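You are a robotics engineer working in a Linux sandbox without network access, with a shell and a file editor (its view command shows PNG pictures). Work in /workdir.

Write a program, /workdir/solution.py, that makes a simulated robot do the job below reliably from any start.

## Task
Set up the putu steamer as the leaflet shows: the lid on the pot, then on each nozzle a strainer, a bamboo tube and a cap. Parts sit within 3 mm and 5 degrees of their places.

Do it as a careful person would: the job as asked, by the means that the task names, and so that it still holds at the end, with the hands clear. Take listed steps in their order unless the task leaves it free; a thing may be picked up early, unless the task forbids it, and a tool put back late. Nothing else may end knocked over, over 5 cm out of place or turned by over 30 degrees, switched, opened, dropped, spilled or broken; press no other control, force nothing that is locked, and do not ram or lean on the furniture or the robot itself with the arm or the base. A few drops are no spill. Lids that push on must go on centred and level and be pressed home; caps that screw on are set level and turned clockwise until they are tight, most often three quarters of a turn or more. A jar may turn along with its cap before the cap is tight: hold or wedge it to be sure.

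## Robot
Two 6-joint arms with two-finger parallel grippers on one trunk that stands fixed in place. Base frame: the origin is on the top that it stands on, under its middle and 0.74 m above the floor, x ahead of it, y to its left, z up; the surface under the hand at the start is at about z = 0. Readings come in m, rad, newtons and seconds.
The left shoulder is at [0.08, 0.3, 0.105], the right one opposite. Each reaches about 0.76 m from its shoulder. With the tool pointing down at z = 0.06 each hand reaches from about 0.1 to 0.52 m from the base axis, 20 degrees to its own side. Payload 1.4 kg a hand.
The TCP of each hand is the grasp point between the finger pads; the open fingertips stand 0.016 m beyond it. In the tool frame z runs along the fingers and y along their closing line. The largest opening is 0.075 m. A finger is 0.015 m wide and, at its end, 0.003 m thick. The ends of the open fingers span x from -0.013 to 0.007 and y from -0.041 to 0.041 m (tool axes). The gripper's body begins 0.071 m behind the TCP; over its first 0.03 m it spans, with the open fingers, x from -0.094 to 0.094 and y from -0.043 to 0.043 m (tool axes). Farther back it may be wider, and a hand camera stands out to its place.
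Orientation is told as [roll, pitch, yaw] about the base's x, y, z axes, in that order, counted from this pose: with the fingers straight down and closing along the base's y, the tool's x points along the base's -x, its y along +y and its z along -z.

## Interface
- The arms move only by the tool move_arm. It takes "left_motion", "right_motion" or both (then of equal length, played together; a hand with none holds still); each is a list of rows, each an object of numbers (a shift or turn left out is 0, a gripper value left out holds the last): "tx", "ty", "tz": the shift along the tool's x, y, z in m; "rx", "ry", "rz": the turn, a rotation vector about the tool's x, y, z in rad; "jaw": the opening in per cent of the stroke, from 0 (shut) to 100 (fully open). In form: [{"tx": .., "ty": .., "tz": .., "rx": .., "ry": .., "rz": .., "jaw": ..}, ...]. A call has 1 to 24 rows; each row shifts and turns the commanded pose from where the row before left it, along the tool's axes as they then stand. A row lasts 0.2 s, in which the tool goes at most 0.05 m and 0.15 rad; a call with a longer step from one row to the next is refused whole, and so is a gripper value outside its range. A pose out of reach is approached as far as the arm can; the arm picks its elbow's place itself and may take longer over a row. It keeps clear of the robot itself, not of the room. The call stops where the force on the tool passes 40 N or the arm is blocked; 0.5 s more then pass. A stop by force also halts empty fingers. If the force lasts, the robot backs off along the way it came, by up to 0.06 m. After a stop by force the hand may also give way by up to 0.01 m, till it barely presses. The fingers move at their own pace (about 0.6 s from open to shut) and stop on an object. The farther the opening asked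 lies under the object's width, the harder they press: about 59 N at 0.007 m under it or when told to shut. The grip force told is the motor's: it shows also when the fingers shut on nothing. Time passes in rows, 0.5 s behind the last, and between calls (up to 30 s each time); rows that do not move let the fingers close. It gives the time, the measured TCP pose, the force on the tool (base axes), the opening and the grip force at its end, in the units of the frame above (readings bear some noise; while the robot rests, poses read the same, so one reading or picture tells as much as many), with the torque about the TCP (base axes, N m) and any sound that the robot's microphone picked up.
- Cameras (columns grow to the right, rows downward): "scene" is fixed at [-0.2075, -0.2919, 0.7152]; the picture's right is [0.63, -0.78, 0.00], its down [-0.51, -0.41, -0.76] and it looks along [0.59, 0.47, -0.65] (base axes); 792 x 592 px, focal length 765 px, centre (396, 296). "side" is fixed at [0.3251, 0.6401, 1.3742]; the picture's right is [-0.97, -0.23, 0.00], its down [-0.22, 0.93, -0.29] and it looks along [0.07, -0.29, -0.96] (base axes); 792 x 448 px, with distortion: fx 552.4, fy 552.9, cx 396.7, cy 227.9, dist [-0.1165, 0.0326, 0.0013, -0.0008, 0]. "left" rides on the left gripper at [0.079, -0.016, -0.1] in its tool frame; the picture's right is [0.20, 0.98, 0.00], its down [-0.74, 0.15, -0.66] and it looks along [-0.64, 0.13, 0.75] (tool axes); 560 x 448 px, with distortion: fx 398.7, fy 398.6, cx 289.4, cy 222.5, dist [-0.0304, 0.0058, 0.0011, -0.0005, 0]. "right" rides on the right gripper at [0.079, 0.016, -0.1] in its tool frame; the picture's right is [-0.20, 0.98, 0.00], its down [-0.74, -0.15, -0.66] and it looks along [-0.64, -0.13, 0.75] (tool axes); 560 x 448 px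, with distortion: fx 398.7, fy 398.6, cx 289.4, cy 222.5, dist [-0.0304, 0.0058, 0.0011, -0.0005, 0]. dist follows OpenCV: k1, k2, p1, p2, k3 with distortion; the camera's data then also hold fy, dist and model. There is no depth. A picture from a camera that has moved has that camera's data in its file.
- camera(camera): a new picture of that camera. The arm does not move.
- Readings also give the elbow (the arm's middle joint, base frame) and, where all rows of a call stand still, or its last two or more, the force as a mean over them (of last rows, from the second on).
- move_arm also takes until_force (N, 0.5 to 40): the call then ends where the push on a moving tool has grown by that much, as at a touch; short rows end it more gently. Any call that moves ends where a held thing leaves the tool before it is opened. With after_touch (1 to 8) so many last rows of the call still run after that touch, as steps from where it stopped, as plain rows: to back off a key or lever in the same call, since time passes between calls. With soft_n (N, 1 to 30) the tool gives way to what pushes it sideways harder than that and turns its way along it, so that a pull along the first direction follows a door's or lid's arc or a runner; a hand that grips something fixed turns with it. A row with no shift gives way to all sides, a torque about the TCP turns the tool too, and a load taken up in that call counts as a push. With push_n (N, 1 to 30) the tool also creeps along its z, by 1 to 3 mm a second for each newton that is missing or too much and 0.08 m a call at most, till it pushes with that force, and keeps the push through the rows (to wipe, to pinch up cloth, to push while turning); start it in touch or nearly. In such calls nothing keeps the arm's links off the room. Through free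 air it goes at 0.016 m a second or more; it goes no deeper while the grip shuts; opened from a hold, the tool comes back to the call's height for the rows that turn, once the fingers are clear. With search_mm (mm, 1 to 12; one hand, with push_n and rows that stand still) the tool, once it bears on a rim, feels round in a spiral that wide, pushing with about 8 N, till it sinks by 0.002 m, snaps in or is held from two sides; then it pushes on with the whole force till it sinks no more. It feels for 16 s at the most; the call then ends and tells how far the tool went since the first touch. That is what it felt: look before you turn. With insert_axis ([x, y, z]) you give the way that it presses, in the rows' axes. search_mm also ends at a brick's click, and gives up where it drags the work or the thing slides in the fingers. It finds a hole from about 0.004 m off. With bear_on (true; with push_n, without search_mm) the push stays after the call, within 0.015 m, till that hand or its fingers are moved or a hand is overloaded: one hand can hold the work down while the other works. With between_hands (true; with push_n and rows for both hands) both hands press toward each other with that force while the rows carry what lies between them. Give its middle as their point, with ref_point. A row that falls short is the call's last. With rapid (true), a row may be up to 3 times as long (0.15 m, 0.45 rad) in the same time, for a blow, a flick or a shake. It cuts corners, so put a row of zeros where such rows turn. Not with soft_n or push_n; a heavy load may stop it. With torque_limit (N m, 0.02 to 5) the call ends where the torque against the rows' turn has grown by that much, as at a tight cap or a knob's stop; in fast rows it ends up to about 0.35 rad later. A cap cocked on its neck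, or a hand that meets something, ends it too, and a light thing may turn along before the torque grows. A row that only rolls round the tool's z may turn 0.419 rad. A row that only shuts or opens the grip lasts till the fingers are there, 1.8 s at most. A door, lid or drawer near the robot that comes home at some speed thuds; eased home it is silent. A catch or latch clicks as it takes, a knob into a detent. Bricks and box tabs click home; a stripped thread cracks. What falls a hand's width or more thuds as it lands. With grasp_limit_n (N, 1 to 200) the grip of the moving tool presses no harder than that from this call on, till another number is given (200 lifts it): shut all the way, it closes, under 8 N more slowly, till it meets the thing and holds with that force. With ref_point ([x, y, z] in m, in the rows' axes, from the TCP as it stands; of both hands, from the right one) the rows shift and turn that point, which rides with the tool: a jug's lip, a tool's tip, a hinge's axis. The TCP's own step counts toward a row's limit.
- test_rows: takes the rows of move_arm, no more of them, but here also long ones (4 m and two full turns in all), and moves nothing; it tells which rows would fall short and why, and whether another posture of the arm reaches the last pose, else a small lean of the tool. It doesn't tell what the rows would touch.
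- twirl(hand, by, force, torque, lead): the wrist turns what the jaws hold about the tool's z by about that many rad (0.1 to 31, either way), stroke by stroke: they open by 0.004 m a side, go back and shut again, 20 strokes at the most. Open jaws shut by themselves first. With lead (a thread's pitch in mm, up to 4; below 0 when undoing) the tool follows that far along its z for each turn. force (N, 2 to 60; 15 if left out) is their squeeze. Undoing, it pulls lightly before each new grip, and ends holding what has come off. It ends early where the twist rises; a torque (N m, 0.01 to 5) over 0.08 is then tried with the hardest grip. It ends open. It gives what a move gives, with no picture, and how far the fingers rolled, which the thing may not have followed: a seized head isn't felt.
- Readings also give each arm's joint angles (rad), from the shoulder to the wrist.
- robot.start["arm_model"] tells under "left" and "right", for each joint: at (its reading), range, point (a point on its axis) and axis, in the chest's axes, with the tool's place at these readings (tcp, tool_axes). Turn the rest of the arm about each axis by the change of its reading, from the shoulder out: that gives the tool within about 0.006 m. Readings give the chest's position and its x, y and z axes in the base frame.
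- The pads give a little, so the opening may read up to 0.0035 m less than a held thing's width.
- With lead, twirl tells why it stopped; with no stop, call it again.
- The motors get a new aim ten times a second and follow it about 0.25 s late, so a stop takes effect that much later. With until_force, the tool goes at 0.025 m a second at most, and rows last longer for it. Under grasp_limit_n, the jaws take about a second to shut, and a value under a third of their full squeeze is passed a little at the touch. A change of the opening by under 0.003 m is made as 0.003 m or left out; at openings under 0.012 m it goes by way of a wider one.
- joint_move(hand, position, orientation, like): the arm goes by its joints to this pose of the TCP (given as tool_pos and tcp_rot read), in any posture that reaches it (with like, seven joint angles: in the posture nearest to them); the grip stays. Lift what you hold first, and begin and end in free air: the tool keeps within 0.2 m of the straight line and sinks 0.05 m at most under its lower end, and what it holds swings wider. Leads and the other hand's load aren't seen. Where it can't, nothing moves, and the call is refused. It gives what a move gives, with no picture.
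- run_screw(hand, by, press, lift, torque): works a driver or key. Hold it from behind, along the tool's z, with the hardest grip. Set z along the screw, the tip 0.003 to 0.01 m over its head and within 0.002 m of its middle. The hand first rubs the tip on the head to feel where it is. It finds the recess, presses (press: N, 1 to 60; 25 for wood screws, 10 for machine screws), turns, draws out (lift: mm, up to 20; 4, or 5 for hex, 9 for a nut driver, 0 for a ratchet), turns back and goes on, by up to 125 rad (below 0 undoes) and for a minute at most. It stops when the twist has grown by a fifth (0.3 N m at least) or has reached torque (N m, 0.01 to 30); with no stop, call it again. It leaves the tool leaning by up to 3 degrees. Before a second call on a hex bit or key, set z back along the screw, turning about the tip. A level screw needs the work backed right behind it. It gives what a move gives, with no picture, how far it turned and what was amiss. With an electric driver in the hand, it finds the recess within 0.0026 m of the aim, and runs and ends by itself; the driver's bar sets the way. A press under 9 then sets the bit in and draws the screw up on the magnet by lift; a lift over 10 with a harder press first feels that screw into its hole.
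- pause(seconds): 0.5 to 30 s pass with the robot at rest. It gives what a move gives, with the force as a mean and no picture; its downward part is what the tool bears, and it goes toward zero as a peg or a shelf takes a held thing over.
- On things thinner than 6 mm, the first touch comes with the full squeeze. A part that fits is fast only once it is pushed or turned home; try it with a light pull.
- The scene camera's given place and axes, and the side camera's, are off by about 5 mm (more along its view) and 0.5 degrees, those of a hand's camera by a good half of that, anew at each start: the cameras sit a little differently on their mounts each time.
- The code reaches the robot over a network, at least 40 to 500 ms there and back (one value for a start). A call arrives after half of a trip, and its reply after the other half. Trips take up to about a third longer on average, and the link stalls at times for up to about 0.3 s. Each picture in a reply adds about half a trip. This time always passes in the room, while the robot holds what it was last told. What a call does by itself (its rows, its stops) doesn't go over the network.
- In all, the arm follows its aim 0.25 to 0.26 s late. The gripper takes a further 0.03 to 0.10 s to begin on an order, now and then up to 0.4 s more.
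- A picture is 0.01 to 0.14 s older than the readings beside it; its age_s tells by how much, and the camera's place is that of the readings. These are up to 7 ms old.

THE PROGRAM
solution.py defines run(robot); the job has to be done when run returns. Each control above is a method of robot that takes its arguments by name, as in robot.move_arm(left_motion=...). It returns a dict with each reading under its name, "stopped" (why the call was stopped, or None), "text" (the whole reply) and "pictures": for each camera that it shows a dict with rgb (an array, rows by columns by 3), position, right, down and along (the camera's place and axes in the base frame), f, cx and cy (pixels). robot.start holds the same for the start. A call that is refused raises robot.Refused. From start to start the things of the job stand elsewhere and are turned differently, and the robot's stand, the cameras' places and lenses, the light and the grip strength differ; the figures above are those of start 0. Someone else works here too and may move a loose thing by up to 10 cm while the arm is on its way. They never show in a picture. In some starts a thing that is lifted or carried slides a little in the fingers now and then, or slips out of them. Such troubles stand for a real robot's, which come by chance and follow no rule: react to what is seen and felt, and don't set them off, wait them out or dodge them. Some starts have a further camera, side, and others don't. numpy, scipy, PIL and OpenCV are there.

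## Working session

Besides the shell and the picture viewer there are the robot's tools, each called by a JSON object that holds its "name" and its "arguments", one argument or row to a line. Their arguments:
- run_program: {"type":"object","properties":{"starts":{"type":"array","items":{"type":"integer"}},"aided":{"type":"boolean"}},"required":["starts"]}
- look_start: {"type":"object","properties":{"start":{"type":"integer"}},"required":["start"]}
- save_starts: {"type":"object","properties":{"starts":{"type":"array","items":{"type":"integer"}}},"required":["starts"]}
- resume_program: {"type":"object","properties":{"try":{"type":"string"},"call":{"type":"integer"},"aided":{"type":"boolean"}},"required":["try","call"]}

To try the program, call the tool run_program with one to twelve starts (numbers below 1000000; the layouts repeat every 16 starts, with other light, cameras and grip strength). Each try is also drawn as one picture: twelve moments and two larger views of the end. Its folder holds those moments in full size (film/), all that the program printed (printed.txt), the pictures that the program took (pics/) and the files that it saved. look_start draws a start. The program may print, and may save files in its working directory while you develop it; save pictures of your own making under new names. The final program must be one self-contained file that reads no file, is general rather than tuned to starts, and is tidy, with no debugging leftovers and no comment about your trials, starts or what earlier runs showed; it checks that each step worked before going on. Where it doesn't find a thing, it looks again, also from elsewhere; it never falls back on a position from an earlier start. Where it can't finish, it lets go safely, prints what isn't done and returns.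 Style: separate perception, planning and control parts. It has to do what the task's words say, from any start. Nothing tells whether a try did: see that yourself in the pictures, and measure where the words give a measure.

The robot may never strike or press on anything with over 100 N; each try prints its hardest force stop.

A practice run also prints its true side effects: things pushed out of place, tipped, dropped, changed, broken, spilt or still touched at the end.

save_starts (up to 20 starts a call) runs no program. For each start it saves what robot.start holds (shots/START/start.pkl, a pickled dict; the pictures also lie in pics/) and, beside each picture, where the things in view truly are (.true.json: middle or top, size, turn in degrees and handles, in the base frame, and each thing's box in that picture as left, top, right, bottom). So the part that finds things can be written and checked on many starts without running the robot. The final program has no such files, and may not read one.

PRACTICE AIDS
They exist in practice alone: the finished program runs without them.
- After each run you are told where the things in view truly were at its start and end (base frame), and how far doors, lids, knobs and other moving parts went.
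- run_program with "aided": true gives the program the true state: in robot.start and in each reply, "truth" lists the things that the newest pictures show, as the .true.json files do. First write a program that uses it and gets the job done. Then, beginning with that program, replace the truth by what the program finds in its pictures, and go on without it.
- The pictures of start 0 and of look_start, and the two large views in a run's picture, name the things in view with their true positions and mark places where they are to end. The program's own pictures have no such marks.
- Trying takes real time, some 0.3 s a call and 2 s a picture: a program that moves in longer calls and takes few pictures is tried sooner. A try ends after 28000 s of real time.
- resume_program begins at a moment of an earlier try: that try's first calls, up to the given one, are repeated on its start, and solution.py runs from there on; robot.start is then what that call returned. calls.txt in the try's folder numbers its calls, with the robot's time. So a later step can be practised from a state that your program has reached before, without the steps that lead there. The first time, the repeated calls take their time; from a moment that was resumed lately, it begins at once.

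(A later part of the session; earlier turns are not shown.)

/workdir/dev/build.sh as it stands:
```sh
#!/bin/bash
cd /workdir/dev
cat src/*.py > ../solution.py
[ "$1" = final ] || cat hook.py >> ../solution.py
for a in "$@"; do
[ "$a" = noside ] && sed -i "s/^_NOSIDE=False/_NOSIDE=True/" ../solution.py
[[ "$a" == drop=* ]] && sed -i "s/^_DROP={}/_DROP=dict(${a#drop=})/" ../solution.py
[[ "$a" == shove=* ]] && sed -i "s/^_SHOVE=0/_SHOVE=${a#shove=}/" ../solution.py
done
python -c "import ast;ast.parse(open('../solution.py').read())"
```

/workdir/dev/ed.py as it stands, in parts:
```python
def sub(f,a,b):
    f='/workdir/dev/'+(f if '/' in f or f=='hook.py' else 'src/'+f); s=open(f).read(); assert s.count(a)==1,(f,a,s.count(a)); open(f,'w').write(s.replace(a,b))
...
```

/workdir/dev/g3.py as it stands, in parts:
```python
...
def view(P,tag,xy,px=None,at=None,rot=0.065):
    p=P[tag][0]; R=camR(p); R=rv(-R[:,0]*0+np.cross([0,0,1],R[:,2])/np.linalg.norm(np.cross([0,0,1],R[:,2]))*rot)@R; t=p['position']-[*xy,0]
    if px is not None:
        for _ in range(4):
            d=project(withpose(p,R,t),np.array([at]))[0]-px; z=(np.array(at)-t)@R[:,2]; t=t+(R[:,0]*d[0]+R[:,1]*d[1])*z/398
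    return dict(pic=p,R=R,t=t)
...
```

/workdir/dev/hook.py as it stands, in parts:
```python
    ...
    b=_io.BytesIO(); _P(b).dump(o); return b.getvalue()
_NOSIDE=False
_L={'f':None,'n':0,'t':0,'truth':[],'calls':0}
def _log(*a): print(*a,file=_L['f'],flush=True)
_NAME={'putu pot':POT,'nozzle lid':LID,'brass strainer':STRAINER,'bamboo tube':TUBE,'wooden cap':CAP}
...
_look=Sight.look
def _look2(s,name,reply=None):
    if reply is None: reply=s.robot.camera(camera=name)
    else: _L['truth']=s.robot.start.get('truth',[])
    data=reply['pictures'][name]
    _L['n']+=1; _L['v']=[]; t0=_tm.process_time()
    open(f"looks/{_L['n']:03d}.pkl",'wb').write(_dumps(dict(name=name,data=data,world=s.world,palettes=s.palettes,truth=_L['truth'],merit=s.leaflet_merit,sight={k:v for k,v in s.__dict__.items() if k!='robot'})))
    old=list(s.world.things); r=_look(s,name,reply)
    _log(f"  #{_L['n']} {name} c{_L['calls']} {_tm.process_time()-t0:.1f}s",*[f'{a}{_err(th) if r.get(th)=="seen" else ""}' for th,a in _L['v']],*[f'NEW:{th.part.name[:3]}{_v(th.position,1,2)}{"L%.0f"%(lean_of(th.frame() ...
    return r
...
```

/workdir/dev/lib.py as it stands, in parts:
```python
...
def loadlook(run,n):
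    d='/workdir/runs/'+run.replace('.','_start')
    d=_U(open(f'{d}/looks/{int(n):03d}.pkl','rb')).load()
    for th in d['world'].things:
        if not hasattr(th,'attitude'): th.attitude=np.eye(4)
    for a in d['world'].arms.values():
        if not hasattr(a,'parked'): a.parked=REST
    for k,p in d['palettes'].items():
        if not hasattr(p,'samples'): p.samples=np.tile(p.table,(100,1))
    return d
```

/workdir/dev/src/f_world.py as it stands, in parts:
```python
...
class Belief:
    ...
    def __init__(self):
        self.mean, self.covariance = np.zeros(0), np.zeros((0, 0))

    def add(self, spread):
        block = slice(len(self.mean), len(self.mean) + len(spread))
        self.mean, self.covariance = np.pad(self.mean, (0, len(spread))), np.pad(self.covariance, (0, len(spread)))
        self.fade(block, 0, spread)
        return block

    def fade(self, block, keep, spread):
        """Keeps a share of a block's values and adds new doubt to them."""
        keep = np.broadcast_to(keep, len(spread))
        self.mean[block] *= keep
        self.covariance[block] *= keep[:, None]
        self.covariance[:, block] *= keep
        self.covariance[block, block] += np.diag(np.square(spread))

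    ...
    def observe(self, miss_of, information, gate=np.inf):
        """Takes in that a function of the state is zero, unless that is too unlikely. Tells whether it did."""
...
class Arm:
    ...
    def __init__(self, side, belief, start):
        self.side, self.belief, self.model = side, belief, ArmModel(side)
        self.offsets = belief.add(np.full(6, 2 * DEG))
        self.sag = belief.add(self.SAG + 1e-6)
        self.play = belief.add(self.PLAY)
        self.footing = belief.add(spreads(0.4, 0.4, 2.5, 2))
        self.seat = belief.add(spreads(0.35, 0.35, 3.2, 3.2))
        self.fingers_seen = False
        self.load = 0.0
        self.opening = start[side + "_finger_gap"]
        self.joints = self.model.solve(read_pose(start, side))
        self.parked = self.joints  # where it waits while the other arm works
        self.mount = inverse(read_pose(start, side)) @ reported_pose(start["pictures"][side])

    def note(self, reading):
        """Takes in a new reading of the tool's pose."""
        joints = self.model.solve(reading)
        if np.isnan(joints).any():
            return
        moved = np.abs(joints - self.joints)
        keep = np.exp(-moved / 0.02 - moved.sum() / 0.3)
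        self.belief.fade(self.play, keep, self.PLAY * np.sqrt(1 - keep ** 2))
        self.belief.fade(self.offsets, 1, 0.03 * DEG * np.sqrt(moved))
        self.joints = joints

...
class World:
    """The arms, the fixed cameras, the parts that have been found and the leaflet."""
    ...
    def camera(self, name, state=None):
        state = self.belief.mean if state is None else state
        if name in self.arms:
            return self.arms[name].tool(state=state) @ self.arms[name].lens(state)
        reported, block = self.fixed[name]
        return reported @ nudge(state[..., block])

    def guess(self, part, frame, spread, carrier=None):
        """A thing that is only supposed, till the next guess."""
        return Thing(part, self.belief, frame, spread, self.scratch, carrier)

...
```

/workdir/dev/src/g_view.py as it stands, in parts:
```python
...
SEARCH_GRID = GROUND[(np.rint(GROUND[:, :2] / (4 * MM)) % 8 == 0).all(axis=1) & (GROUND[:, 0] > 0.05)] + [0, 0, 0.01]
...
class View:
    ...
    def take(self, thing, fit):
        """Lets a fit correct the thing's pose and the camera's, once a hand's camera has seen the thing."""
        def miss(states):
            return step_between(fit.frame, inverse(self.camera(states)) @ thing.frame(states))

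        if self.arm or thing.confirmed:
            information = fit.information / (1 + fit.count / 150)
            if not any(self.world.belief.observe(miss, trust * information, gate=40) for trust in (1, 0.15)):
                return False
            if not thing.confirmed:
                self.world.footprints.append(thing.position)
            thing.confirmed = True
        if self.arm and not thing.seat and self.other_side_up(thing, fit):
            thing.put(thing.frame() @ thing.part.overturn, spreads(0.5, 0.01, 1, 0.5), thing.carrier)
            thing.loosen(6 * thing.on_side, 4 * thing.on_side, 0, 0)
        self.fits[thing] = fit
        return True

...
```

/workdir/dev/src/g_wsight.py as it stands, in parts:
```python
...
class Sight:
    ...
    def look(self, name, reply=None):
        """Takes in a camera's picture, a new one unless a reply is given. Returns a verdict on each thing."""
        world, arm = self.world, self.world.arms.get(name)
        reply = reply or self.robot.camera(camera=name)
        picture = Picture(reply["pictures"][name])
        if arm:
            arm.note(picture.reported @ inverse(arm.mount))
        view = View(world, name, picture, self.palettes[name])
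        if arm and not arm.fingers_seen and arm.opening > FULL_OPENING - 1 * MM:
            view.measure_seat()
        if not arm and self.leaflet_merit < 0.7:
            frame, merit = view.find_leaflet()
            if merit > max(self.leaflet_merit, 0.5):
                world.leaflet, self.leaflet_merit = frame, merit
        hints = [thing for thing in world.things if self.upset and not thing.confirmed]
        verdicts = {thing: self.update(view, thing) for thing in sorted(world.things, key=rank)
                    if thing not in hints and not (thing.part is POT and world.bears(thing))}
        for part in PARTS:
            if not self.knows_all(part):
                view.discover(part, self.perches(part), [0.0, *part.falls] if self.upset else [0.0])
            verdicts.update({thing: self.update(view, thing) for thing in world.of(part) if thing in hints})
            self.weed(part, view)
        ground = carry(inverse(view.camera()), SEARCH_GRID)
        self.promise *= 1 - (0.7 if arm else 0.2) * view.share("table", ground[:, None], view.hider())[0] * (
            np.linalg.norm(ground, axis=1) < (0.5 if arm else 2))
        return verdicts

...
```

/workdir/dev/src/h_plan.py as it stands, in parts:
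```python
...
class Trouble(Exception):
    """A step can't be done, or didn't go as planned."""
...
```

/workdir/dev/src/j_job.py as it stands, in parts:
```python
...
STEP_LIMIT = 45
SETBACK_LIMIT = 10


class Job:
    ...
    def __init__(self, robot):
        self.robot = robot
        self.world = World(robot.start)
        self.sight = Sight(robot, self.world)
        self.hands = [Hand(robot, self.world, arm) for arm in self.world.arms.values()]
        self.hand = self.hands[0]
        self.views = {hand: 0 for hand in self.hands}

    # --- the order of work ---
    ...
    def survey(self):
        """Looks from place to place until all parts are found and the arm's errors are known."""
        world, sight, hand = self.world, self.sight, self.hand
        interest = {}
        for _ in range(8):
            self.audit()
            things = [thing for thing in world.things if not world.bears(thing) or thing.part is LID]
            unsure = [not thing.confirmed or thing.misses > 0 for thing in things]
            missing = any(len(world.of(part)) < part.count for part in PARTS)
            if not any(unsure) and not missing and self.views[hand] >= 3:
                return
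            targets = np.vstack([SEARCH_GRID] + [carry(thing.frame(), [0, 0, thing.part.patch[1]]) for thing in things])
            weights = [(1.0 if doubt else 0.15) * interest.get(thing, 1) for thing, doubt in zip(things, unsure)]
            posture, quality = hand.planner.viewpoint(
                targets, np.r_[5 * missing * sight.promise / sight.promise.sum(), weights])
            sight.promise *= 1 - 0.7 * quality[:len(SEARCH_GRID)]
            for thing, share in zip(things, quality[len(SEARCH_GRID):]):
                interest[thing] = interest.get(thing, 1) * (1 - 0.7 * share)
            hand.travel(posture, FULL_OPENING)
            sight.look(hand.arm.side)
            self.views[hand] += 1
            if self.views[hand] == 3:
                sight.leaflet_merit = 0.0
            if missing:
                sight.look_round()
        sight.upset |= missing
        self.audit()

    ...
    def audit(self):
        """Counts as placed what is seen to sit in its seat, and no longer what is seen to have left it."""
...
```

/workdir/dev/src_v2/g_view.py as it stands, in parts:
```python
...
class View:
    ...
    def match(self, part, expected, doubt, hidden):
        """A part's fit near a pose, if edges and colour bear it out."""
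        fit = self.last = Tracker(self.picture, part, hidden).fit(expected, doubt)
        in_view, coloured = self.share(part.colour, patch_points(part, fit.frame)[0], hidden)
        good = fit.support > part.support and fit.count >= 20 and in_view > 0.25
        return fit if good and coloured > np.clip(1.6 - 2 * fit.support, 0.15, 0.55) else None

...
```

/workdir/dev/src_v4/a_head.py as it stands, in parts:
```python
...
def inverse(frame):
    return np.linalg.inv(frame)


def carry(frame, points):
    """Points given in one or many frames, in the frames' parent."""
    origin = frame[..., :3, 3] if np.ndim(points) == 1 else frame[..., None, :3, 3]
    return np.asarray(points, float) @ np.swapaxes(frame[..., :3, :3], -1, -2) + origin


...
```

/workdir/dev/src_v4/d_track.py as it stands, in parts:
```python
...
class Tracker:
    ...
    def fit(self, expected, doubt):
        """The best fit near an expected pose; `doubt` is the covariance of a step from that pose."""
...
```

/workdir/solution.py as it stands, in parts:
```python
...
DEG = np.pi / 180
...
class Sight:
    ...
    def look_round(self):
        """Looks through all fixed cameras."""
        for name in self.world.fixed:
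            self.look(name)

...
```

```bash
cd /workdir/dev; python - <<'EOF'
import re,numpy as np
X=[];S=[]
for f in ('/tmp/a18.txt','/tmp/b18.txt'):
    for l in open(f):
        if not l.startswith('ok'): continue
        m=re.findall(r' (F?)(\w{3})(!?)\(([\d.]+),n(\d+),m([\d.]+),x(\d+)',l)
        for i,(F,p,bad,s,n,me,x) in enumerate(m):
            if F: continue
            if int(x)>14 or bad or (i==0 and float(s)<.66): print(l.split()[1:3],i,p,bad,s,n,me,x)
            X.append(int(x))
        if m and float(l.split()[2][:-3])>3: print('   ANGLE',l.strip()[:150])
print(len(X),np.percentile(X,[50,90,99]))
EOF
```

```text
['010.11:9', '0.8deg'] 0 lid  0.63 306 0.58 1
['010.13:9', '0.8deg'] 0 lid  0.56 300 0.51 4
['010.6:11', '1.7deg'] 1 tub  0.81 239 0.72 23
['010.8:5', '0.6deg'] 0 tub  0.60 212 0.52 2
['010.8:9', '0.9deg'] 0 cap  0.65 56 0.42 2
['012.10:6', '0.9deg'] 0 lid  0.57 115 0.45 9
['012.10:11', '0.5deg'] 0 lid  0.64 97 0.49 3
['013.16:5', '0.5deg'] 0 lid  0.65 366 0.60 2
['013.16:5', '0.5deg'] 1 tub  0.75 92 0.57 21
['013.20:5', '0.8deg'] 0 lid  0.65 203 0.57 1
['013.20:6', '0.7deg'] 0 lid  0.64 409 0.60 2
['013.20:11', '0.7deg'] 0 lid  0.48 84 0.36 4
['014.21:6', '0.2deg'] 2 tub  0.82 151 0.68 17
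['016.21:6', '0.3deg'] 2 tub  0.80 153 0.67 22
['016.73:6', '0.4deg'] 0 lid  0.65 377 0.60 1
['016.73:13', '0.7deg'] 0 lid  0.63 391 0.58 3
['017.85:17', '0.8deg'] 0 lid  0.56 342 0.52 2
['017.90:13', '0.4deg'] 0 lid  0.65 377 0.60 2
['018.97:5', '1.5deg'] 0 pot  0.75 221 0.66 35
['018.97:10', '0.5deg'] 0 lid  0.67 359 0.62 24
['018.97:10', '0.5deg'] 1 pot  1.00 78 0.72 16
['018.97:11', '2.8deg'] 0 cap  0.79 178 0.67 15
['019.100:20', '0.7deg'] 0 lid  0.64 279 0.58 2
['019.104:5', '1.0deg'] 0 lid  0.63 264 0.57 3
['019.104:6', '0.3deg'] 0 lid  0.63 379 0.59 3
['019.104:12', '0.1deg'] 0 lid  0.64 410 0.60 3
['019.107:6', '0.8deg'] 0 lid  0.65 363 0.60 1
['020.30:5', '0.7deg'] 0 pot  0.95 132 0.77 29
['020.30:6', '0.8deg'] 1 pot  0.81 225 0.71 26
['020.30:12', '1.6deg'] 0 tub  0.73 222 0.64 20
['020.30:13', '4.8deg'] 0 lid  0.64 192 0.55 18
['020.30:13', '4.8deg'] 1 str  0.92 86 1.07 16
   ANGLE ok  020.30:13 4.8deg lid(0.64,n192,m0.55,x18) str(0.92,n86,m1.07,x16) str(0.94,n80,m1.07,x3)
['021.105:12', '0.2deg'] 4 tub  0.80 191 0.69 33
['021.27:12', '1.3deg'] 2 tub  0.75 150 0.63 24
['010.2:5', '4.6deg'] 0 lid  0.64 353 0.59 24
   ANGLE ok  010.2:5 4.6deg lid(0.64,n353,m0.59,x24) pot(0.98,n120,m0.78,x2) str(0.94,n63,m0.64,x2) str(0.99,n40,m0.56,x0)
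['010.2:9', '0.3deg'] 0 pot  0.86 41 0.50 19
['010.2:10', '0.2deg'] 0 pot  0.88 193 0.76 31
['010.2:11', '2.6deg'] 0 cap  0.75 181 0.64 18
['010.7:5', '0.6deg'] 0 lid  0.60 374 0.56 0
['010.7:10', '0.7deg'] 0 lid  0.57 123 0.46 6
['010.9:11', '0.3deg'] 0 lid  0.60 218 0.52 5
['011.5:9', '3.2deg'] 0 tub  0.78 247 0.70 18
   ANGLE ok  011.5:9 3.2deg tub(0.78,n247,m0.70,x18) cap(0.65,n83,m0.48,x1) cap(0.85,n152,m0.71,x1) str(0.90,n80,m1.03,x5)
['011.5:12', '1.3deg'] 0 pot  0.89 168 0.76 17
['012.1:6', '2.9deg'] 0 lid  0.61 196 0.53 35
['012.1:11', '2.8deg'] 0 tub  0.91 75 0.65 19
['012.1:11', '2.8deg'] 1 cap  0.79 196 0.69 21
['012.1:11', '2.8deg'] 2 cap  0.76 138 0.62 23
['012.1:11', '2.8deg'] 3 cap  0.83 143 0.69 23
['012.1:12', '4.0deg'] 0 tub ! 0.88 67 0.60 41
['012.1:12', '4.0deg'] 1 tub ! 0.87 67 0.60 41
['012.1:12', '4.0deg'] 2 str  0.97 43 0.57 25
['012.1:12', '4.0deg'] 3 tub  0.89 67 0.61 33
   ANGLE ok  012.1:12 4.0deg tub!(0.88,n67,m0.60,x41) tub!(0.87,n67,m0.60,x41) str(0.97,n43,m0.57,x25) tub(0.89,n67,m0.61,x33)
['012.1:13', '5.2deg'] 0 tub ! 0.93 87 0.69 59
['012.1:13', '5.2deg'] 2 tub ! 0.82 252 0.73 87
['012.1:13', '5.2deg'] 3 tub ! 0.81 265 0.73 88
   ANGLE ok  012.1:13 5.2deg tub!(0.93,n87,m0.69,x59) str(0.98,n43,m0.58,x9) tub!(0.82,n252,m0.73,x87) tub!(0.81,n265,m0.73,x88)
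['012.8:5', '3.1deg'] 0 lid  0.61 352 0.56 1
   ANGLE ok  012.8:5 3.1deg lid(0.61,n352,m0.56,x1) str(0.80,n66,m0.55,x1)
['012.8:6', '0.2deg'] 0 tub  0.64 117 0.51 2
['013.18:5', '0.3deg'] 0 lid  0.53 238 0.47 1
['013.18:6', '0.4deg'] 0 lid  0.62 399 0.58 1
['013.18:12', '0.7deg'] 0 lid  0.62 137 0.51 3
['014.20:5', '0.5deg'] 0 lid  0.62 202 0.54 1
['014.26:6', '0.8deg'] 0 lid  0.65 185 0.56 1
['016.65:5', '4.5deg'] 0 pot  0.55 142 0.46 31
   ANGLE ok  016.65:5 4.5deg pot(0.55,n142,m0.46,x31)
['016.65:6', '3.0deg'] 0 lid  0.58 188 0.50 25
['016.65:6', '3.0deg'] 1 pot ! 0.77 228 0.68 61
['016.65:11', '3.1deg'] 0 cap  0.80 144 0.67 35
   ANGLE ok  016.65:11 3.1deg cap(0.80,n144,m0.67,x35) tub(0.83,n252,m0.74,x7) tub(0.87,n146,m0.72,x0) tub(0.90,n85,m0.67,x2)
['016.65:12', '3.2deg'] 0 str  0.90 72 1.02 18
   ANGLE ok  016.65:12 3.2deg str(0.90,n72,m1.02,x18) str(0.97,n42,m0.57,x3)
['016.65:13', '2.8deg'] 0 cap  0.87 186 0.75 21
['016.65:13', '2.8deg'] 1 cap  0.81 150 0.68 18
['016.65:13', '2.8deg'] 2 cap  0.76 140 0.62 18
['016.74:6', '0.4deg'] 0 lid  0.61 182 0.52 4
['017.86:6', '1.0deg'] 0 lid  0.64 367 0.59 2
['018.106:5', '0.5deg'] 0 lid  0.59 174 0.50 3
['018.106:11', '0.3deg'] 0 lid  0.65 365 0.60 1
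['018.96:5', '0.6deg'] 0 lid  0.55 366 0.51 6
['018.96:9', '1.4deg'] 0 tub  0.65 191 0.56 5
['018.96:11', '0.5deg'] 0 lid  0.55 60 0.37 7
['018.96:11', '0.5deg'] 1 tub  0.68 307 0.62 20
['018.96:13', '0.5deg'] 0 lid  0.61 360 0.56 4
['018.98:13', '0.6deg'] 0 lid  0.63 175 0.54 6
['019.103:5', '0.5deg'] 0 lid  0.62 211 0.54 1
['019.103:13', '1.1deg'] 0 lid  0.65 278 0.59 1
['019.105:12', '0.2deg'] 4 tub  0.77 191 0.67 30
['019.109:6', '1.1deg'] 0 lid  0.63 376 0.59 2
['020.24:6', '0.9deg'] 0 lid  0.64 354 0.59 5
['020.29:6', '1.1deg'] 0 lid  0.61 381 0.57 1
['020.29:12', '1.2deg'] 0 lid  0.63 133 0.51 2
['021.24:6', '0.7deg'] 0 lid  0.65 356 0.60 4
['021.31:6', '0.6deg'] 0 lid  0.65 350 0.59 1
1003 [ 1.    6.   32.96]
```

```bash
cd /workdir/dev; python - <<'EOF'
import re,glob
out=[]
for f in sorted(glob.glob('/workdir/runs/*/log.txt')):
    D={'left':0,'right':0}; mx=0; at=0; first=None
    for l in open(f):
        m=re.match(r'  #(\d+) (left|right)',l)
        if not m: continue
        miss=len(re.findall(r'\w{3}:MISSED',l))/2+len(re.findall(r'\w{3}:GONE',l)); seen=len(re.findall(r' \w{3}:[01]\.\d',l))
        D[m[2]]=max(0,D[m[2]]+miss-seen)
        if D[m[2]]>mx: mx=D[m[2]]; at=m[1]
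        if D[m[2]]>=5 and not first: first=m[1]
    if mx>0: out.append((mx,f.split('/')[-2],at,first))
for o in sorted(out)[::-1][:14]: print(o)
EOF
sed -n 1,140p src/h_plan.py
```

```text
(43.0, '021_start27', '44', '11')
(2.0, '019_start104', '173', None)
(2.0, '010_start8', '169', None)
(1.0, '020_start27', '215', None)
(1.0, '020_start24', '65', None)
(1.0, '019_start107', '111', None)
(1.0, '017_start81', '122', None)
(1.0, '016_start65', '44', None)
(1.0, '013_start18', '59', None)
(1.0, '011_start9', '54', None)
(1.0, '011_start5', '67', None)
(1.0, '010_start12', '70', None)
(1.0, '010_start11', '51', None)


# ======================================================================================================
# Planning
# ======================================================================================================

TABLE = "table"
TILTS = DEG * np.arange(-45, 56, 5)
HEADINGS = DEG * np.arange(-180, 180, 12)
ROOMY = 18 * MM
CRUISE = 0.095
RAKE = 45 * MM
AWKWARD, HANDY = 2.3, 2.9  # in terms of the worth of a grip, which is 3.4 at best
WALL = Solid(np.array(list(itertools.product((-1.5, 1.5), (0.12, 1), (-1, 2)))))


Plan = collections.namedtuple("Plan", "hand thing grip target")


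def grip_pose(heading, tilt):
    """The tool's pose when the ends of its pads close about the z axis and reach down to the origin."""
    on_axis = -3 + 8 * np.clip(tilt / (45 * DEG), -1, 1)
    above_lowest = np.maximum((7 - on_axis) * np.sin(tilt), (-13 - on_axis) * np.sin(tilt))
    pad_end = MM * np.stack(np.broadcast_arrays(on_axis, 0, 16), axis=-1)
    return raised(pose(rotation=tool_rotation(heading, tilt)) @ pose(-pad_end), MM * above_lowest)


def upright_tilt(grip):
    """The tool's tilt at which a thing that it holds in this way stands upright."""
    return np.arctan2(-grip[..., 2, 0], -grip[..., 2, 2])


def backed_off(tool, handle):
    """The pose from which the open hand comes down on a part, and to which it leaves again."""
    way = [0, 0, 1] - tool[..., :3, 2]
    return shifted(tool, way / np.maximum(way[..., 2:], 1) * (handle.rise + 20 * MM))


def wide_opening(handle):
    return min(handle.width + 24 * MM, FULL_OPENING)


def narrow_opening(handle):
    return handle.width + 12 * MM


class Trouble(Exception):
    """A step can't be done, or didn't go as planned."""


class Seat:
    """Where a part belongs: a pose on the thing that carries it.

    depth: how far the part sinks from where it could first touch; around: what else it comes close to.
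    """

    headings = HEADINGS

    def __init__(self, base, offset, depth, around=(), nozzle=None):
        self.base, self.offset, self.depth, self.nozzle = base, pose(offset), depth, nozzle
        self.near = [base, *around]

    def frame(self):
        return self.base.frame() @ self.offset

    @property
    def place(self):
        return self.frame()[:3, 3]

    def tools(self, part, grips, headings):
        """The tool's poses that put a part, held in these ways, on the seat."""
        return self.frame() @ standing([0, 0, 0], headings) @ grips

    def miss(self, thing):
        """The level shift from the seat to a thing, the thing's height above it, and its lean."""
        local = inverse(self.frame()) @ thing.frame()
        return self.frame()[:3, :2] @ local[:2, 3], local[2, 3], lean_of(local)

    def bears(self, thing):
        """Whether a thing sits in the seat."""
        aside, height, lean = self.miss(thing)
        if thing.part is LID:
            return np.linalg.norm(aside) < 15 * MM and abs(height) < 2.5 * MM and lean < 1.2 * DEG
        return np.linalg.norm(aside) < 5 * MM and abs(height) < 2.7 * MM and lean < 4 * DEG


class Spot:
    """A free place on the table, and the lean with which a part is to be put there."""

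    near, depth = (TABLE,), 0.0

    def __init__(self, place, lean, headings=HEADINGS):
        self.place, self.lean, self.headings = place, lean, headings

    def tools(self, part, grips, headings):
        """The tool's poses that rest a part, held in these ways, on the spot or bring it as low as the fingers go."""
        first, second = (wrapped(upright_tilt(grips) + lean) for lean in (self.lean, -self.lean))
        turned = tool_rotation(headings, np.where(np.abs(first - 5 * DEG) < np.abs(second - 5 * DEG), first, second))
        tools = part.resting(self.place, turned @ inverse(grips)[..., :3, :3]) @ grips
        return raised(tools, np.maximum(2 * MM - carry(tools, FINGER_CORNERS[:4])[..., 2].min(axis=-1), 0))


class Planner:
    """Finds grips, viewpoints and ways for one arm that keep clear of all that is known."""

    def __init__(self, world, arm):
        self.world, self.arm = world, arm
        self.chance = np.random.default_rng(0)
        self.whim = 0.0  # how far the choice of a grip may stray from the best, after setbacks
        self.failures = []  # the places at which this arm has failed since the job last got on

    def shuns(self, place):
        return sum(flat_distance(place, failure) < 15 * MM for failure in self.failures) >= 2

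    def obstacles(self):
        """For each obstacle: its key, its shape, the pose of the room in its frame, and the margin to keep."""
        world = self.world
        found = [(thing, thing.part, inverse(thing.frame()), (3 if thing.confirmed else 20) * MM)
                 for thing in world.things if thing.carrier is not self.arm]
        found += [(arm, arm.beads(arm.parked), np.eye(4), 25 * MM) for arm in world.arms.values() if arm is not self.arm]
        if world.leaflet is not None:
            found += [(shape, shape, inverse(world.leaflet), 12 * MM) for shape in (LEAFLET, WALL)]
        return found + [(None, Beads(STAND_BEADS), np.eye(4), 8 * MM)]

    def clearance(self, joints, opening, near=(), load=None, without=None):
        """The room to spare at each of many postures. The fingers may come close to the things in `near`, and
        a load (its part and its poses in the tool's frame) may touch them."""
        centres, radii = self.arm.outline(joints, opening)
        index = np.arange(len(radii))
        fingers, hand = index < 2 * len(FINGER_BEADS), index < 2 * len(FINGER_BEADS) + len(self.arm.model.hand_beads)
        trunk = ~hand & (index < hand.sum() + 7)
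        own = np.linalg.norm(centres[:, hand, None] - centres[:, None, trunk], axis=-1) - radii[trunk]
        least = (own.min(axis=-1) - radii[hand]).min(axis=-1) - MM * np.maximum(8 + 10 * np.abs(joints[:, 0]), 14)
        carried = np.zeros(len(radii), bool)
        if load:
            spheres = load[0].beads()
            extra = carry(self.arm.tool(joints) @ load[1], spheres[:, :3])
            own = np.linalg.norm(extra[:, :, None] - centres[:, None, trunk], axis=-1) - radii[trunk]
            least = np.minimum(least, (own.min(axis=-1) - spheres[:, 3]).min(axis=-1) - 5 * MM)
            centres, radii = np.concatenate([centres, extra], axis=1), np.r_[radii, spheres[:, 3]]
```

```bash
cd /workdir/dev; cp -r src src_v5; cat ed.py; python - <<'EOF'
from ed import *
f='src/f_world.py'
sub(f,'''        self.mean, self.covariance = np.zeros(0), np.zeros((0, 0))

    def add(self, spread):
        block = slice(len(self.mean), len(self.mean) + len(spread))
        self.mean, self.covariance = np.pad(self.mean, (0, len(spread))), np.pad(self.covariance, (0, len(spread)))
        self.fade(block, 0, spread)
        return block
''','''        self.mean, self.covariance, self.first_spread = np.zeros(0), np.zeros((0, 0)), np.zeros(0)

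    def add(self, spread):
        block = slice(len(self.mean), len(self.mean) + len(spread))
        self.mean, self.covariance = np.pad(self.mean, (0, len(spread))), np.pad(self.covariance, (0, len(spread)))
        self.first_spread = np.r_[self.first_spread, spread]
        self.reset(block)
        return block

    def reset(self, block):
        self.fade(block, 0, self.first_spread[block])
''')
sub(f,'''        self.fingers_seen = False
        self.load = 0.0
''','''        self.fingers_seen = False
        self.discord = 0  # by how many the things that its camera has lately missed outnumber those it has seen
        self.load = 0.0
''')
sub(f,'''    def note(self, reading):
''','''    def forget_errors(self):
        self.belief.reset(slice(self.offsets.start, self.seat.stop))
        self.fingers_seen, self.discord = False, 0

    def note(self, reading):
''')
sub(f,'''    def guess(self, part, frame, spread, carrier=None):
''','''    def start_afresh(self, arm):
        """Drops what is known of an arm's errors and, if no part is placed yet, all else that a wrong fit may have
        spoilt."""
        arm.forget_errors()
        if not any(thing.seat for thing in self.things):
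            self.things = []
            for other in self.arms.values():
                other.forget_errors()
            for _, block in self.fixed.values():
                self.belief.reset(block)

    def guess(self, part, frame, spread, carrier=None):
''')
f='src/g_view.py'
sub(f,'''            information = fit.information / (1 + fit.count / 150)
            if not any(self.world.belief.observe(miss, trust * information, gate=40) for trust in (1, 0.15)):
''','''            information, gate = fit.information / (1 + fit.count / 150), 40 if thing.confirmed else 24
            if not any(self.world.belief.observe(miss, trust * information, gate) for trust in (1, 0.15)):
''')
f='src/g_wsight.py'
sub(f,'''        ground = carry(inverse(view.camera()), SEARCH_GRID)
''','''        if arm:
            counts = collections.Counter(verdicts.values())
            arm.discord = max(arm.discord + counts["missed"] + counts["gone"] - counts["seen"], 0)
        ground = carry(inverse(view.camera()), SEARCH_GRID)
''')
f='src/j_job.py'
sub(f,'''        for _ in range(8):
            self.audit()
            things =''','''        for _ in range(8):
            if hand.arm.discord > DISCORD_LIMIT:
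                world.start_afresh(hand.arm)
                self.views = dict.fromkeys(self.hands, 0)
                raise Trouble(f"the {hand.arm.side} camera doesn't see the things where it should")
            self.audit()
            things =''')
sub(f,'''        self.views = {hand: 0 for hand in self.hands}
''','''        self.views = dict.fromkeys(self.hands, 0)
''')
sub(f,'''SETBACK_LIMIT = 10
''','''SETBACK_LIMIT = 10
DISCORD_LIMIT = 4
''')
sub('lib.py','''    for a in d['world'].arms.values():
''','''    b=d['world'].belief
    if not hasattr(b,'first_spread'):
        b.first_spread=World(pickle.load(open('/workdir/shots/0/start.pkl','rb'))).belief.first_spread; b.first_spread=np.r_[b.first_spread,np.zeros(len(b.mean))][:len(b.mean)]
    for a in d['world'].arms.values():
        if not hasattr(a,'discord'): a.discord=0
''')
EOF
sed -n 140,400p src/h_plan.py
```

```text
def sub(f,a,b):
    f='/workdir/dev/'+(f if '/' in f or f=='hook.py' else 'src/'+f); s=open(f).read(); assert s.count(a)==1,(f,a,s.count(a)); open(f,'w').write(s.replace(a,b))
def span(f,a,z,b):
    f='/workdir/dev/'+(f if '/' in f or f=='hook.py' else 'src/'+f); s=open(f).read(); assert s.count(a)==1,(f,a,s.count(a)); i=s.index(a); j=s.index(z,i+1) if z else len(s); open(f,'w').write(s[:i]+b+s[j:])
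            centres, radii = np.concatenate([centres, extra], axis=1), np.r_[radii, spheres[:, 3]]
            fingers, trunk = np.pad(fingers, (0, len(spheres))), np.pad(trunk, (0, len(spheres)))
            carried = np.pad(carried, (0, len(spheres)), constant_values=True)
        centres, radii, fingers, carried = centres[:, ~trunk], radii[~trunk], fingers[~trunk], carried[~trunk]
        gaps = [(TABLE, centres[..., 2] - radii, 2 * MM)]
        gaps += [(key, shape.distance(carry(frame, centres)) - radii, margin)
                 for key, shape, frame, margin in self.obstacles() if key is not without or key is None]
        for key, gap, margin in gaps:
            spare = gap - margin
            if key in near:
                spare = np.where(carried | fingers & (gap > -0.5 * MM), np.inf, spare)
            least = np.minimum(least, spare.min(axis=-1))
        return least

    def worth(self, tools, opening, **options):
        """How good each of many rows of tool poses is for the arm: negative where it can't or mustn't take them."""
        joints = self.arm.solve(tools)
        leeway = self.arm.model.leeway(joints).min(axis=-1)
        scores = np.full(len(tools), -1.0)
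        good = leeway > 0.03
        if good.any():
            if options.get("load"):
                part, grips = options["load"]
                options["load"] = part, np.repeat(np.broadcast_to(grips, (len(tools), 4, 4))[good], tools.shape[1], axis=0)
            room = self.clearance(joints[good].reshape(-1, 6), opening, **options).reshape(good.sum(), -1).min(axis=1)
            turned = np.abs(joints[good, 0, 4] - np.pi / 2) + 0.5 * np.abs(joints[good, 0, 5])
            scores[good] = np.where(room < 0, -1, 0.5 + np.sqrt(np.clip(room / ROOMY, 0, 1))
                                    + np.sqrt(np.minimum(leeway[good] / 0.35, 1)) - 0.15 * turned)
        return scores

    def placings(self, thing, handle, target, grips, headings):
        """Tool poses that put a thing, held in these ways, on a seat or a spot, and their worth."""
        tools = target.tools(thing.part, grips, headings)
        options = dict(near=target.near, without=thing)
        going = self.worth(np.stack([tools, raised(tools, target.depth + 15 * MM)], axis=1), handle.width,
                           load=(thing.part, inverse(grips)), **options)
        leaving = self.worth(np.stack([tools, backed_off(tools, handle)], axis=1), narrow_opening(handle), **options)
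        return tools, np.minimum(going, leaving)

    def pickings(self, thing, grips):
        """The worth of taking a thing from where it is in these ways; the camera should keep it in sight."""
        tools = thing.frame() @ grips
        start = backed_off(tools, thing.handle)
        way = np.stack([tools, blend(tools, start, 0.5), start, raised(tools, 25 * MM)], axis=1)
        near = [TABLE] + [other for other in self.world.things
                          if other.part.distance(carry(inverse(other.frame()), thing.position)) < 12 * MM]
        scores = self.worth(way, wide_opening(thing.handle), near=near)
        scores[self.worth(raised(start, 35 * MM)[:, None], wide_opening(thing.handle)) < 0] = -1
        top = thing.position + [0, 0, 2 * thing.part.depth(thing.frame())]
        for poses, gain in ((start, 0.6), (tools, 0.3)):
            lenses, blocked = (poses @ self.arm.lens())[:, :3, 3], np.zeros(len(grips), bool)
            for shape, frame in self.world.bodies(near):
                blocked |= shape.hides(carry(inverse(frame), lenses), carry(inverse(frame), top), 8 * MM)
            scores += gain * (~blocked & (scores > 0))
        return scores

    @staticmethod
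    def grips(thing):
        """The ways to hold a thing, as poses of the tool in its frame; the closing line crosses the thing's axis."""
        headings, tilts = (values.ravel() for values in np.meshgrid(HEADINGS, TILTS))
        if not thing.fallen:
            return raised(grip_pose(headings, tilts), thing.handle.height)
        frame = thing.frame()
        square = np.abs(np.sin(headings) * np.sin(lean_of(frame))) < 0.1
        ends = carry(frame, [0, 0, thing.handle.height])
        ends[2] = max(ends[2] - 10 * MM, thing.position[2] + 2.5 * MM)
        level = inverse(frame) @ shifted(grip_pose(headings[square] + bearing(frame[:3, 2]), tilts[square]), ends)
        return np.concatenate([standing([0, 0, 0], sway * DEG) @ level for sway in (0, -14, 14)[:1 + 2 * thing.on_side]])

    def grip(self, thing, targets):
        """The best grip for taking a thing and putting it on the first target that allows one: its worth, the
        grip and the target; or None."""
        grips = self.grips(thing)
        if any(isinstance(target, Seat) for target in targets) and not self.whim:
            grips = grips[upright_tilt(grips) < thing.part.steepest]
        taking = self.pickings(thing, grips)
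        grips, taking = grips[taking > 0], taking[taking > 0]
        if not len(grips) or self.shuns(thing.position):
            return None
        taking += self.whim * self.chance.random(len(grips)) - 0.8 * np.arccos(-(thing.frame() @ grips)[:, 2, 2].clip(-1, 1))
        _, examples, kind = np.unique(np.rint(upright_tilt(grips) / (5 * DEG)), return_index=True, return_inverse=True)
        for target in [target for target in targets if not self.shuns(target.place)]:
            headings = np.tile(target.headings, len(examples))
            held = np.repeat(grips[examples], len(target.headings), axis=0)
            putting = self.placings(thing, thing.handle, target, held, headings)[1].reshape(len(examples), -1).max(axis=1)
            if putting.max() > 0:
                scores = np.where(putting[kind] > 0, taking + putting[kind], -np.inf)
                return scores.max(), grips[scores.argmax()], target
        return None

    def ease(self, thing):
        """How well a standing thing could be taken once the steamer is built up, in a grip that suits its top."""
        grips = self.grips(thing)
        with self.world.built_up(thing):
            return self.pickings(thing, grips[np.abs(upright_tilt(grips) - 30 * DEG) < 7 * DEG]).max()

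    def room_for(self, thing, places):
        """The gap that a thing would leave to all others at these places on the table."""
        shapes = self.world.bodies([thing]) + [(Beads(STAND_BEADS), np.eye(4))]
        gaps = [shape.distance(carry(inverse(frame), places * [1, 1, 0] + [0, 0, 0.01])) for shape, frame in shapes]
        return np.min(gaps, axis=0) - thing.part.radius

    def free_places(self, thing, toward):
        """Free places for a thing, the nearest to a point first. They lie among the places where things have
        stood, and so on the table top."""
        hull = ConvexHull(np.array(self.world.footprints)[:, :2], qhull_options="QJ").equations
        places = SEARCH_GRID[(SEARCH_GRID[:, :2] @ hull[:, :2].T + hull[:, 2]).max(axis=1) < 0] * [1, 1, 0]
        room = self.room_for(thing, places)
        order = np.argsort(np.linalg.norm(places - toward, axis=1) - 3 * np.minimum(room, 0.06))
        return places[order[room[order] > 15 * MM]]

    def handiness(self, thing, places):
        """How well a thing could be taken at some places: with room around it, and not too far from an arm."""
        reach = np.min([np.linalg.norm((places - arm.model.origin)[..., :2], axis=-1)
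                        for arm in self.world.arms.values()], axis=0)
        return (np.minimum(self.room_for(thing, places), 0.09 if thing.fallen else 0.06)
                - np.maximum(np.abs(reach - 0.35) - (0.1 if thing.fallen else 0.2), 0))

    def raking(self, thing):
        """Four poses in which the shut fingers come down beside a thing and move it to a handier place; or None."""
        part, frame = thing.part, thing.frame()
        if thing.on_side and not part.round or self.shuns(thing.position):
            return None
        hook, heading, tilt, sway, roll = (values.ravel() for values in np.meshgrid(
            np.arange(len(part.hooks)), DEG * np.arange(0, 360, 10), DEG * np.arange(-54, 55, 6),
            DEG * np.arange(-50, 51, 25), [-np.pi / 2, np.pi / 2]))
        behind = carry(standing([0, 0, 0], heading), [1, 0, 0])
        rotations = turn(sway[:, None] * behind) @ tool_rotation(heading, tilt) @ turn_about(2, roll)
        rims = carry(standing(thing.position, yaw_of(frame)), part.hooks[:, [0, 1, 3]])[hook]
        reach, slack, up = part.hooks[hook, 2], np.zeros(len(hook)), np.array([0, 0, 1])
        if thing.on_side:
            # Fingers that lean over the thing start farther out; those that lean away may get into its hollow.
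            slope = (rotations[:, :, 2] * behind).sum(axis=1) / np.minimum(rotations[:, 2, 2], -0.5)
            reach, slack = part.extent(frame, behind), np.maximum(-slope, 0) * (2 * part.depth(frame) - rims[:, 2])
            up = up + np.maximum(slope, 0)[:, None] * behind
        tools = pose(rims + (reach + slack + 7 * MM)[:, None] * behind, rotations) @ pose(MM * np.array([3, 0, -16]))
        goals, drawn = thing.position - RAKE * behind, shifted(tools, -(RAKE + slack)[:, None] * behind)
        gains = (self.handiness(thing, goals) - self.handiness(thing, thing.position)) / RAKE
        useful = (gains > 0.15) & (self.room_for(thing, goals) > 5 * MM) & (rotations[:, 2, 2] < -0.55)
        over = max(2 * part.depth(frame) - 10 * MM, 20 * MM) if thing.on_side else 20 * MM
        ways = np.stack([raised(tools, over), tools, drawn, shifted(drawn, (over + 10 * MM) * up)], axis=1)[useful]
        scores = np.minimum(self.worth(ways[:, :2], 0.0, near=[TABLE, thing]),
                            self.worth(ways[:, 2:], 0.0, near=[TABLE], without=thing))
        if scores.max(initial=-1) < 0:
            return None
        lengthwise = np.abs(behind @ frame[:3, 2])
        merits = scores + (gains + 2 * lengthwise - 2 * np.abs(tilt) - 2 * np.abs(sway))[useful]
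        return ways[np.argmax(np.where(scores > 0, merits, -np.inf))]

    def retreat(self):
        """A pose a little above the tool's and towards the arm's foot, and aside if the leaflet is close."""
        arm, tool, leaflet = self.arm, self.arm.tool(), self.world.leaflet
        headings = bearing(arm.model.origin - tool[:3, 3]) + DEG * np.array([0, -30, 30])
        ends = shifted(tool, carry(standing([0, 0, 0], headings), [0.07, 0, 0.04]))
        if leaflet is None:
            return ends[0]
        centres, radii = arm.outline(arm.solve(blend(tool, ends, 0.5)), arm.opening)
        room = (LEAFLET.distance(carry(inverse(leaflet), centres)) - radii).min(axis=1)
        return ends[np.minimum(room, ROOMY).argmax()]

    def viewpoint(self, targets, weights):
        """The posture, well above the table, from which the hand's camera best sees some points, and how well
        it sees each of them."""
        arm, count = self.arm, 4000
        swing, out = self.chance.uniform(-1.5, 1.5, count), self.chance.uniform(0.15, 0.6, count)
        places = np.c_[out * np.cos(swing), out * np.sin(swing), self.chance.uniform(0.02, 0.22, count)]
        joints = arm.solve(pose(arm.model.origin + places, tool_rotation(swing + self.chance.normal(0, 0.6, count),
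                                                                         self.chance.uniform(-0.1, 0.8, count))))
        joints = joints[arm.model.leeway(joints) > 0.1]
        cameras = arm.tool(joints) @ arm.lens()
        seen = carry(inverse(cameras), targets)
        distance = np.linalg.norm(seen, axis=-1)
        slant = np.abs(seen[..., :2]) / np.maximum(seen[..., 2:], 1e-3) / [0.62, 0.48]
        steepness = (cameras[:, None, 2, 3] - targets[:, 2]) / distance
        quality = (np.clip(4 * (1 - slant.max(axis=-1)), 0, 1) * np.clip(4 * (steepness - 0.3), 0, 1)
                   * np.clip((0.6 - distance) / 0.3, 0, 1))
        effort = 1 - 0.04 * np.abs(joints - arm.joints).sum(axis=1)
        best = np.argsort(-quality @ weights * effort)[:400]
        best = best[(self.clearance(joints[best], arm.opening) > ROOMY)
                    & (self.headroom(joints[best], arm.opening) > CRUISE + 10 * MM)][:30]
        scores = []
        for index in best:
            covers = [(shape, arm.tool(joints[index])) for shape in arm.model.fingers(arm.opening) + [PALM]]
            for shape, frame in covers + self.world.bodies():
                points, eye = carry(inverse(frame), targets), carry(inverse(frame), cameras[index, :3, 3])
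                quality[index] *= ~shape.hides(points, eye, 5 * MM) | (shape.distance(points) < 6 * MM)
            scores.append(quality[index] @ weights * effort[index])
        if max(scores, default=0) <= 0:
            raise Trouble(f"the {arm.side} hand finds no place to look from")
        return joints[best[np.argmax(scores)]], quality[best[np.argmax(scores)]]

    def headroom(self, joints, opening, load=None):
        """How high the hand and its load are above the table at each of many postures."""
        centres, radii = self.arm.outline(joints, opening)
        least = (centres[..., 2] - radii)[:, :2 * len(FINGER_BEADS) + len(self.arm.model.hand_beads)].min(axis=1)
        return np.minimum(least, (self.arm.tool(joints) @ load[1])[:, 2, 3]) if load else least

    def route(self, goal, opening):
        """Postures from the present one to a goal between which the joints can move evenly, and whether the
        way is roomy. The hand climbs over the work and keeps its distance, as far as there is such a way."""
        held = self.world.held(self.arm)
        load = held and (held.part, held.local())
        ends = np.array([self.arm.joints, goal])
        rooms, heights = self.clearance(ends, opening, load=load), self.headroom(ends, opening, load)
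        tips = self.arm.tool(ends)[:, :3, 3]

        def clear(joints, climb, widening):
            away = self.arm.tool(joints)[:, None, :3, 3] - tips
            floor = heights - 5 * MM + climb * np.maximum(np.linalg.norm(away[..., :2], axis=-1) - 0.04, 0)
            wanted = np.minimum(rooms, widening * ROOMY) - 3 * MM + 0.2 * widening * np.linalg.norm(away, axis=-1)
            return ((self.headroom(joints, opening, load) >= np.minimum(floor.min(axis=1), CRUISE))
                    & (self.clearance(joints, opening, load=load) >= np.minimum(wanted.min(axis=1), widening * ROOMY)))

        for demands in ((1.0, 1.0), (1.0, 1.0), (0.0, 1.0), (0.0, 0.25), (0.0, 0.25)):
            postures = shortest_way(np.vstack([ends, self.waypoints(*ends)]), lambda joints: clear(joints, *demands))
            if postures is not None:
                return postures, demands[1] == 1
        raise Trouble(f"the {self.arm.side} arm finds no clear way")

    def waypoints(self, start, goal):
        """Postures above, around and between two others."""
        found, count = [], 50
        for posture in (start, (start + goal) / 2, goal):
            tool = self.arm.tool(posture)
            rises = self.chance.uniform(0.01, 0.2, (count, 1))
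            shifts = rises * ([0, 0, 1] + self.chance.normal(size=(count, 3)) * 0.4)
            turns = 4 * rises * self.chance.random((count, 1)) * -tool[:3, 1] * self.chance.integers(2, size=(count, 1))
            found += [self.arm.solve(pose(tool[:3, 3] + shifts, turn(turns) @ tool[:3, :3])),
                      self.arm.solve(raised(tool, rises[:6, 0])), posture + self.chance.normal(size=(count, 6)) * 2.5 * rises]
        joints = np.vstack(found)
        joints = joints[self.arm.model.leeway(joints) > 0.05]
        return joints[self.arm.tool(joints)[:, 2, 2] < -0.15]


def shortest_way(nodes, clear):
    """A way from the first of some postures to the second by way of others, or None; `clear` tests postures."""
    @functools.cache
    def passable(first, last):
        return clear(np.linspace(nodes[first], nodes[last], 3 + int(np.abs(nodes[last] - nodes[first]).max() / 0.03))).all()

    if passable(0, 1):
        return nodes[:2]
    nodes = nodes[clear(nodes) | (np.arange(len(nodes)) < 2)]
    lengths = cdist(*[nodes * [1.5, 1.5, 1.2, 0.7, 0.6, 0.4]] * 2)
    costs = 0.05 + lengths + 0.5 * lengths ** 2
    for _ in range(200):
        totals, onward = dijkstra(costs, indices=1, return_predecessors=True)
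        if np.isinf(totals[0]):
            break
        way = [0]
        while way[-1] != 1:
            way.append(onward[way[-1]])
        blocked = [pair for pair in zip(way, way[1:]) if not passable(*pair)]
        if not blocked:
            short = [0]
            while short[-1] != 1:
                short.append(next(node for node in way[::-1] if passable(short[-1], node)))
            return nodes[short]
        for first, last in blocked:
            costs[first, last] = costs[last, first] = 0
    return NoneTraceback (most recent call last):
  File "<stdin>", line 79, in <module>
  File "/workdir/dev/ed.py", line 2, in sub
    f='/workdir/dev/'+(f if '/' in f or f=='hook.py' else 'src/'+f); s=open(f).read(); assert s.count(a)==1,(f,a,s.count(a)); open(f,'w').write(s.replace(a,b))
                                                                       ~~~~^^^
FileNotFoundError: [Errno 2] No such file or directory: '/workdir/dev/src/lib.py'
```

```bash
cd /workdir/dev; python - <<'EOF'
from ed import *
sub('./lib.py','''    for a in d['world'].arms.values():
''','''    b=d['world'].belief
    if not hasattr(b,'first_spread'):
        b.first_spread=World(pickle.load(open('/workdir/shots/0/start.pkl','rb'))).belief.first_spread; b.first_spread=np.r_[b.first_spread,np.zeros(len(b.mean))][:len(b.mean)]
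    for a in d['world'].arms.values():
        if not hasattr(a,'discord'): a.discord=0
''')
sub('j_job.py','''                self.views = dict.fromkeys(self.hands, 0)
                raise''','''                self.views = dict.fromkeys(self.hands, 0)
                sight.look_round()
                raise''')
sub('hook.py','''    old=list(s.world.things); r=_look(s,name,reply)
''','''    if _L['n']==_CORRUPT:
        a=s.world.arms['left']; target=s.world.belief.mean[a.offsets]+DEG*np.array([2,-3,3,9,2,0]); s.world.belief.fade(a.offsets,0,np.full(6,.3*DEG)); s.world.belief.mean[a.offsets]=target; _log('INJECTED CORRUPTION')
    old=list(s.world.things); r=_look(s,name,reply)
''')
sub('hook.py','''_NOSIDE=False
''','''_NOSIDE=False
_CORRUPT=0
''')
sub('./build.sh','''done
''','''[[ "$a" == corrupt=* ]] && sed -i "s/^_CORRUPT=0/_CORRUPT=${a#corrupt=}/" ../solution.py
done
''')
EOF
python t18.py 021.27 020.27 | cut -c1-200; ./build.sh corrupt=6; grep -n "_CORRUPT=\|^_DROP=" ../solution.py
```

```text
ok  021.27:5 0.2deg Ftub!(0.57,n181,m0.49,x35,24px,-0.01) str(0.80,n80,m0.96,x1) str(1.00,n32,m0.51,x0) lid(0.73,n279,m0.66,x1) tub(0.76,n76,m0.55,x3)
ok  021.27:6 0.5deg pot(0.89,n125,m0.72,x1) str(1.00,n41,m0.58,x1) lid(0.69,n347,m0.63,x1)
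ok  021.27:11 1.3deg tub(0.79,n154,m0.66,x1)
ok  021.27:12 1.3deg pot(0.81,n172,m0.69,x1) tub(0.82,n207,m0.72,x2) tub(0.75,n150,m0.63,x24) cap(0.72,n109,m0.56,x0) cap(0.67,n54,m0.43,x0) str(0.91,n44,m0.88,x1)
ok  021.27:13 0.7deg str(0.86,n37,m0.86,x1)
ok  021.27:14 1.4deg tub(0.80,n263,m0.72,x1) tub(0.92,n153,m0.77,x2) cap(0.72,n111,m0.57,x1)
ok  020.27:5 0.3deg Ftub!(0.61,n203,m0.53,x43,16px,-0.16) str(0.80,n80,m0.96,x1) str(1.00,n32,m0.51,x0) lid(0.60,n283,m0.54,x5) tub(0.79,n75,m0.57,x2)
ok  020.27:6 0.5deg pot(0.88,n125,m0.71,x1) str(1.00,n41,m0.58,x1) lid(0.69,n346,m0.63,x1)
ok  020.27:11 1.6deg tub(0.82,n243,m0.73,x1) cap(0.82,n144,m0.67,x1)
ok  020.27:12 1.3deg pot(1.00,n116,m0.79,x1) tub(0.83,n274,m0.74,x1) tub(0.80,n207,m0.70,x3) cap(0.76,n43,m0.45,x0)
ok  020.27:13 0.8deg tub(0.92,n120,m0.74,x1) cap(0.80,n185,m0.69,x1) str(0.89,n85,m1.04,x4)
2515:_CORRUPT=6
2557:_DROP={}
```

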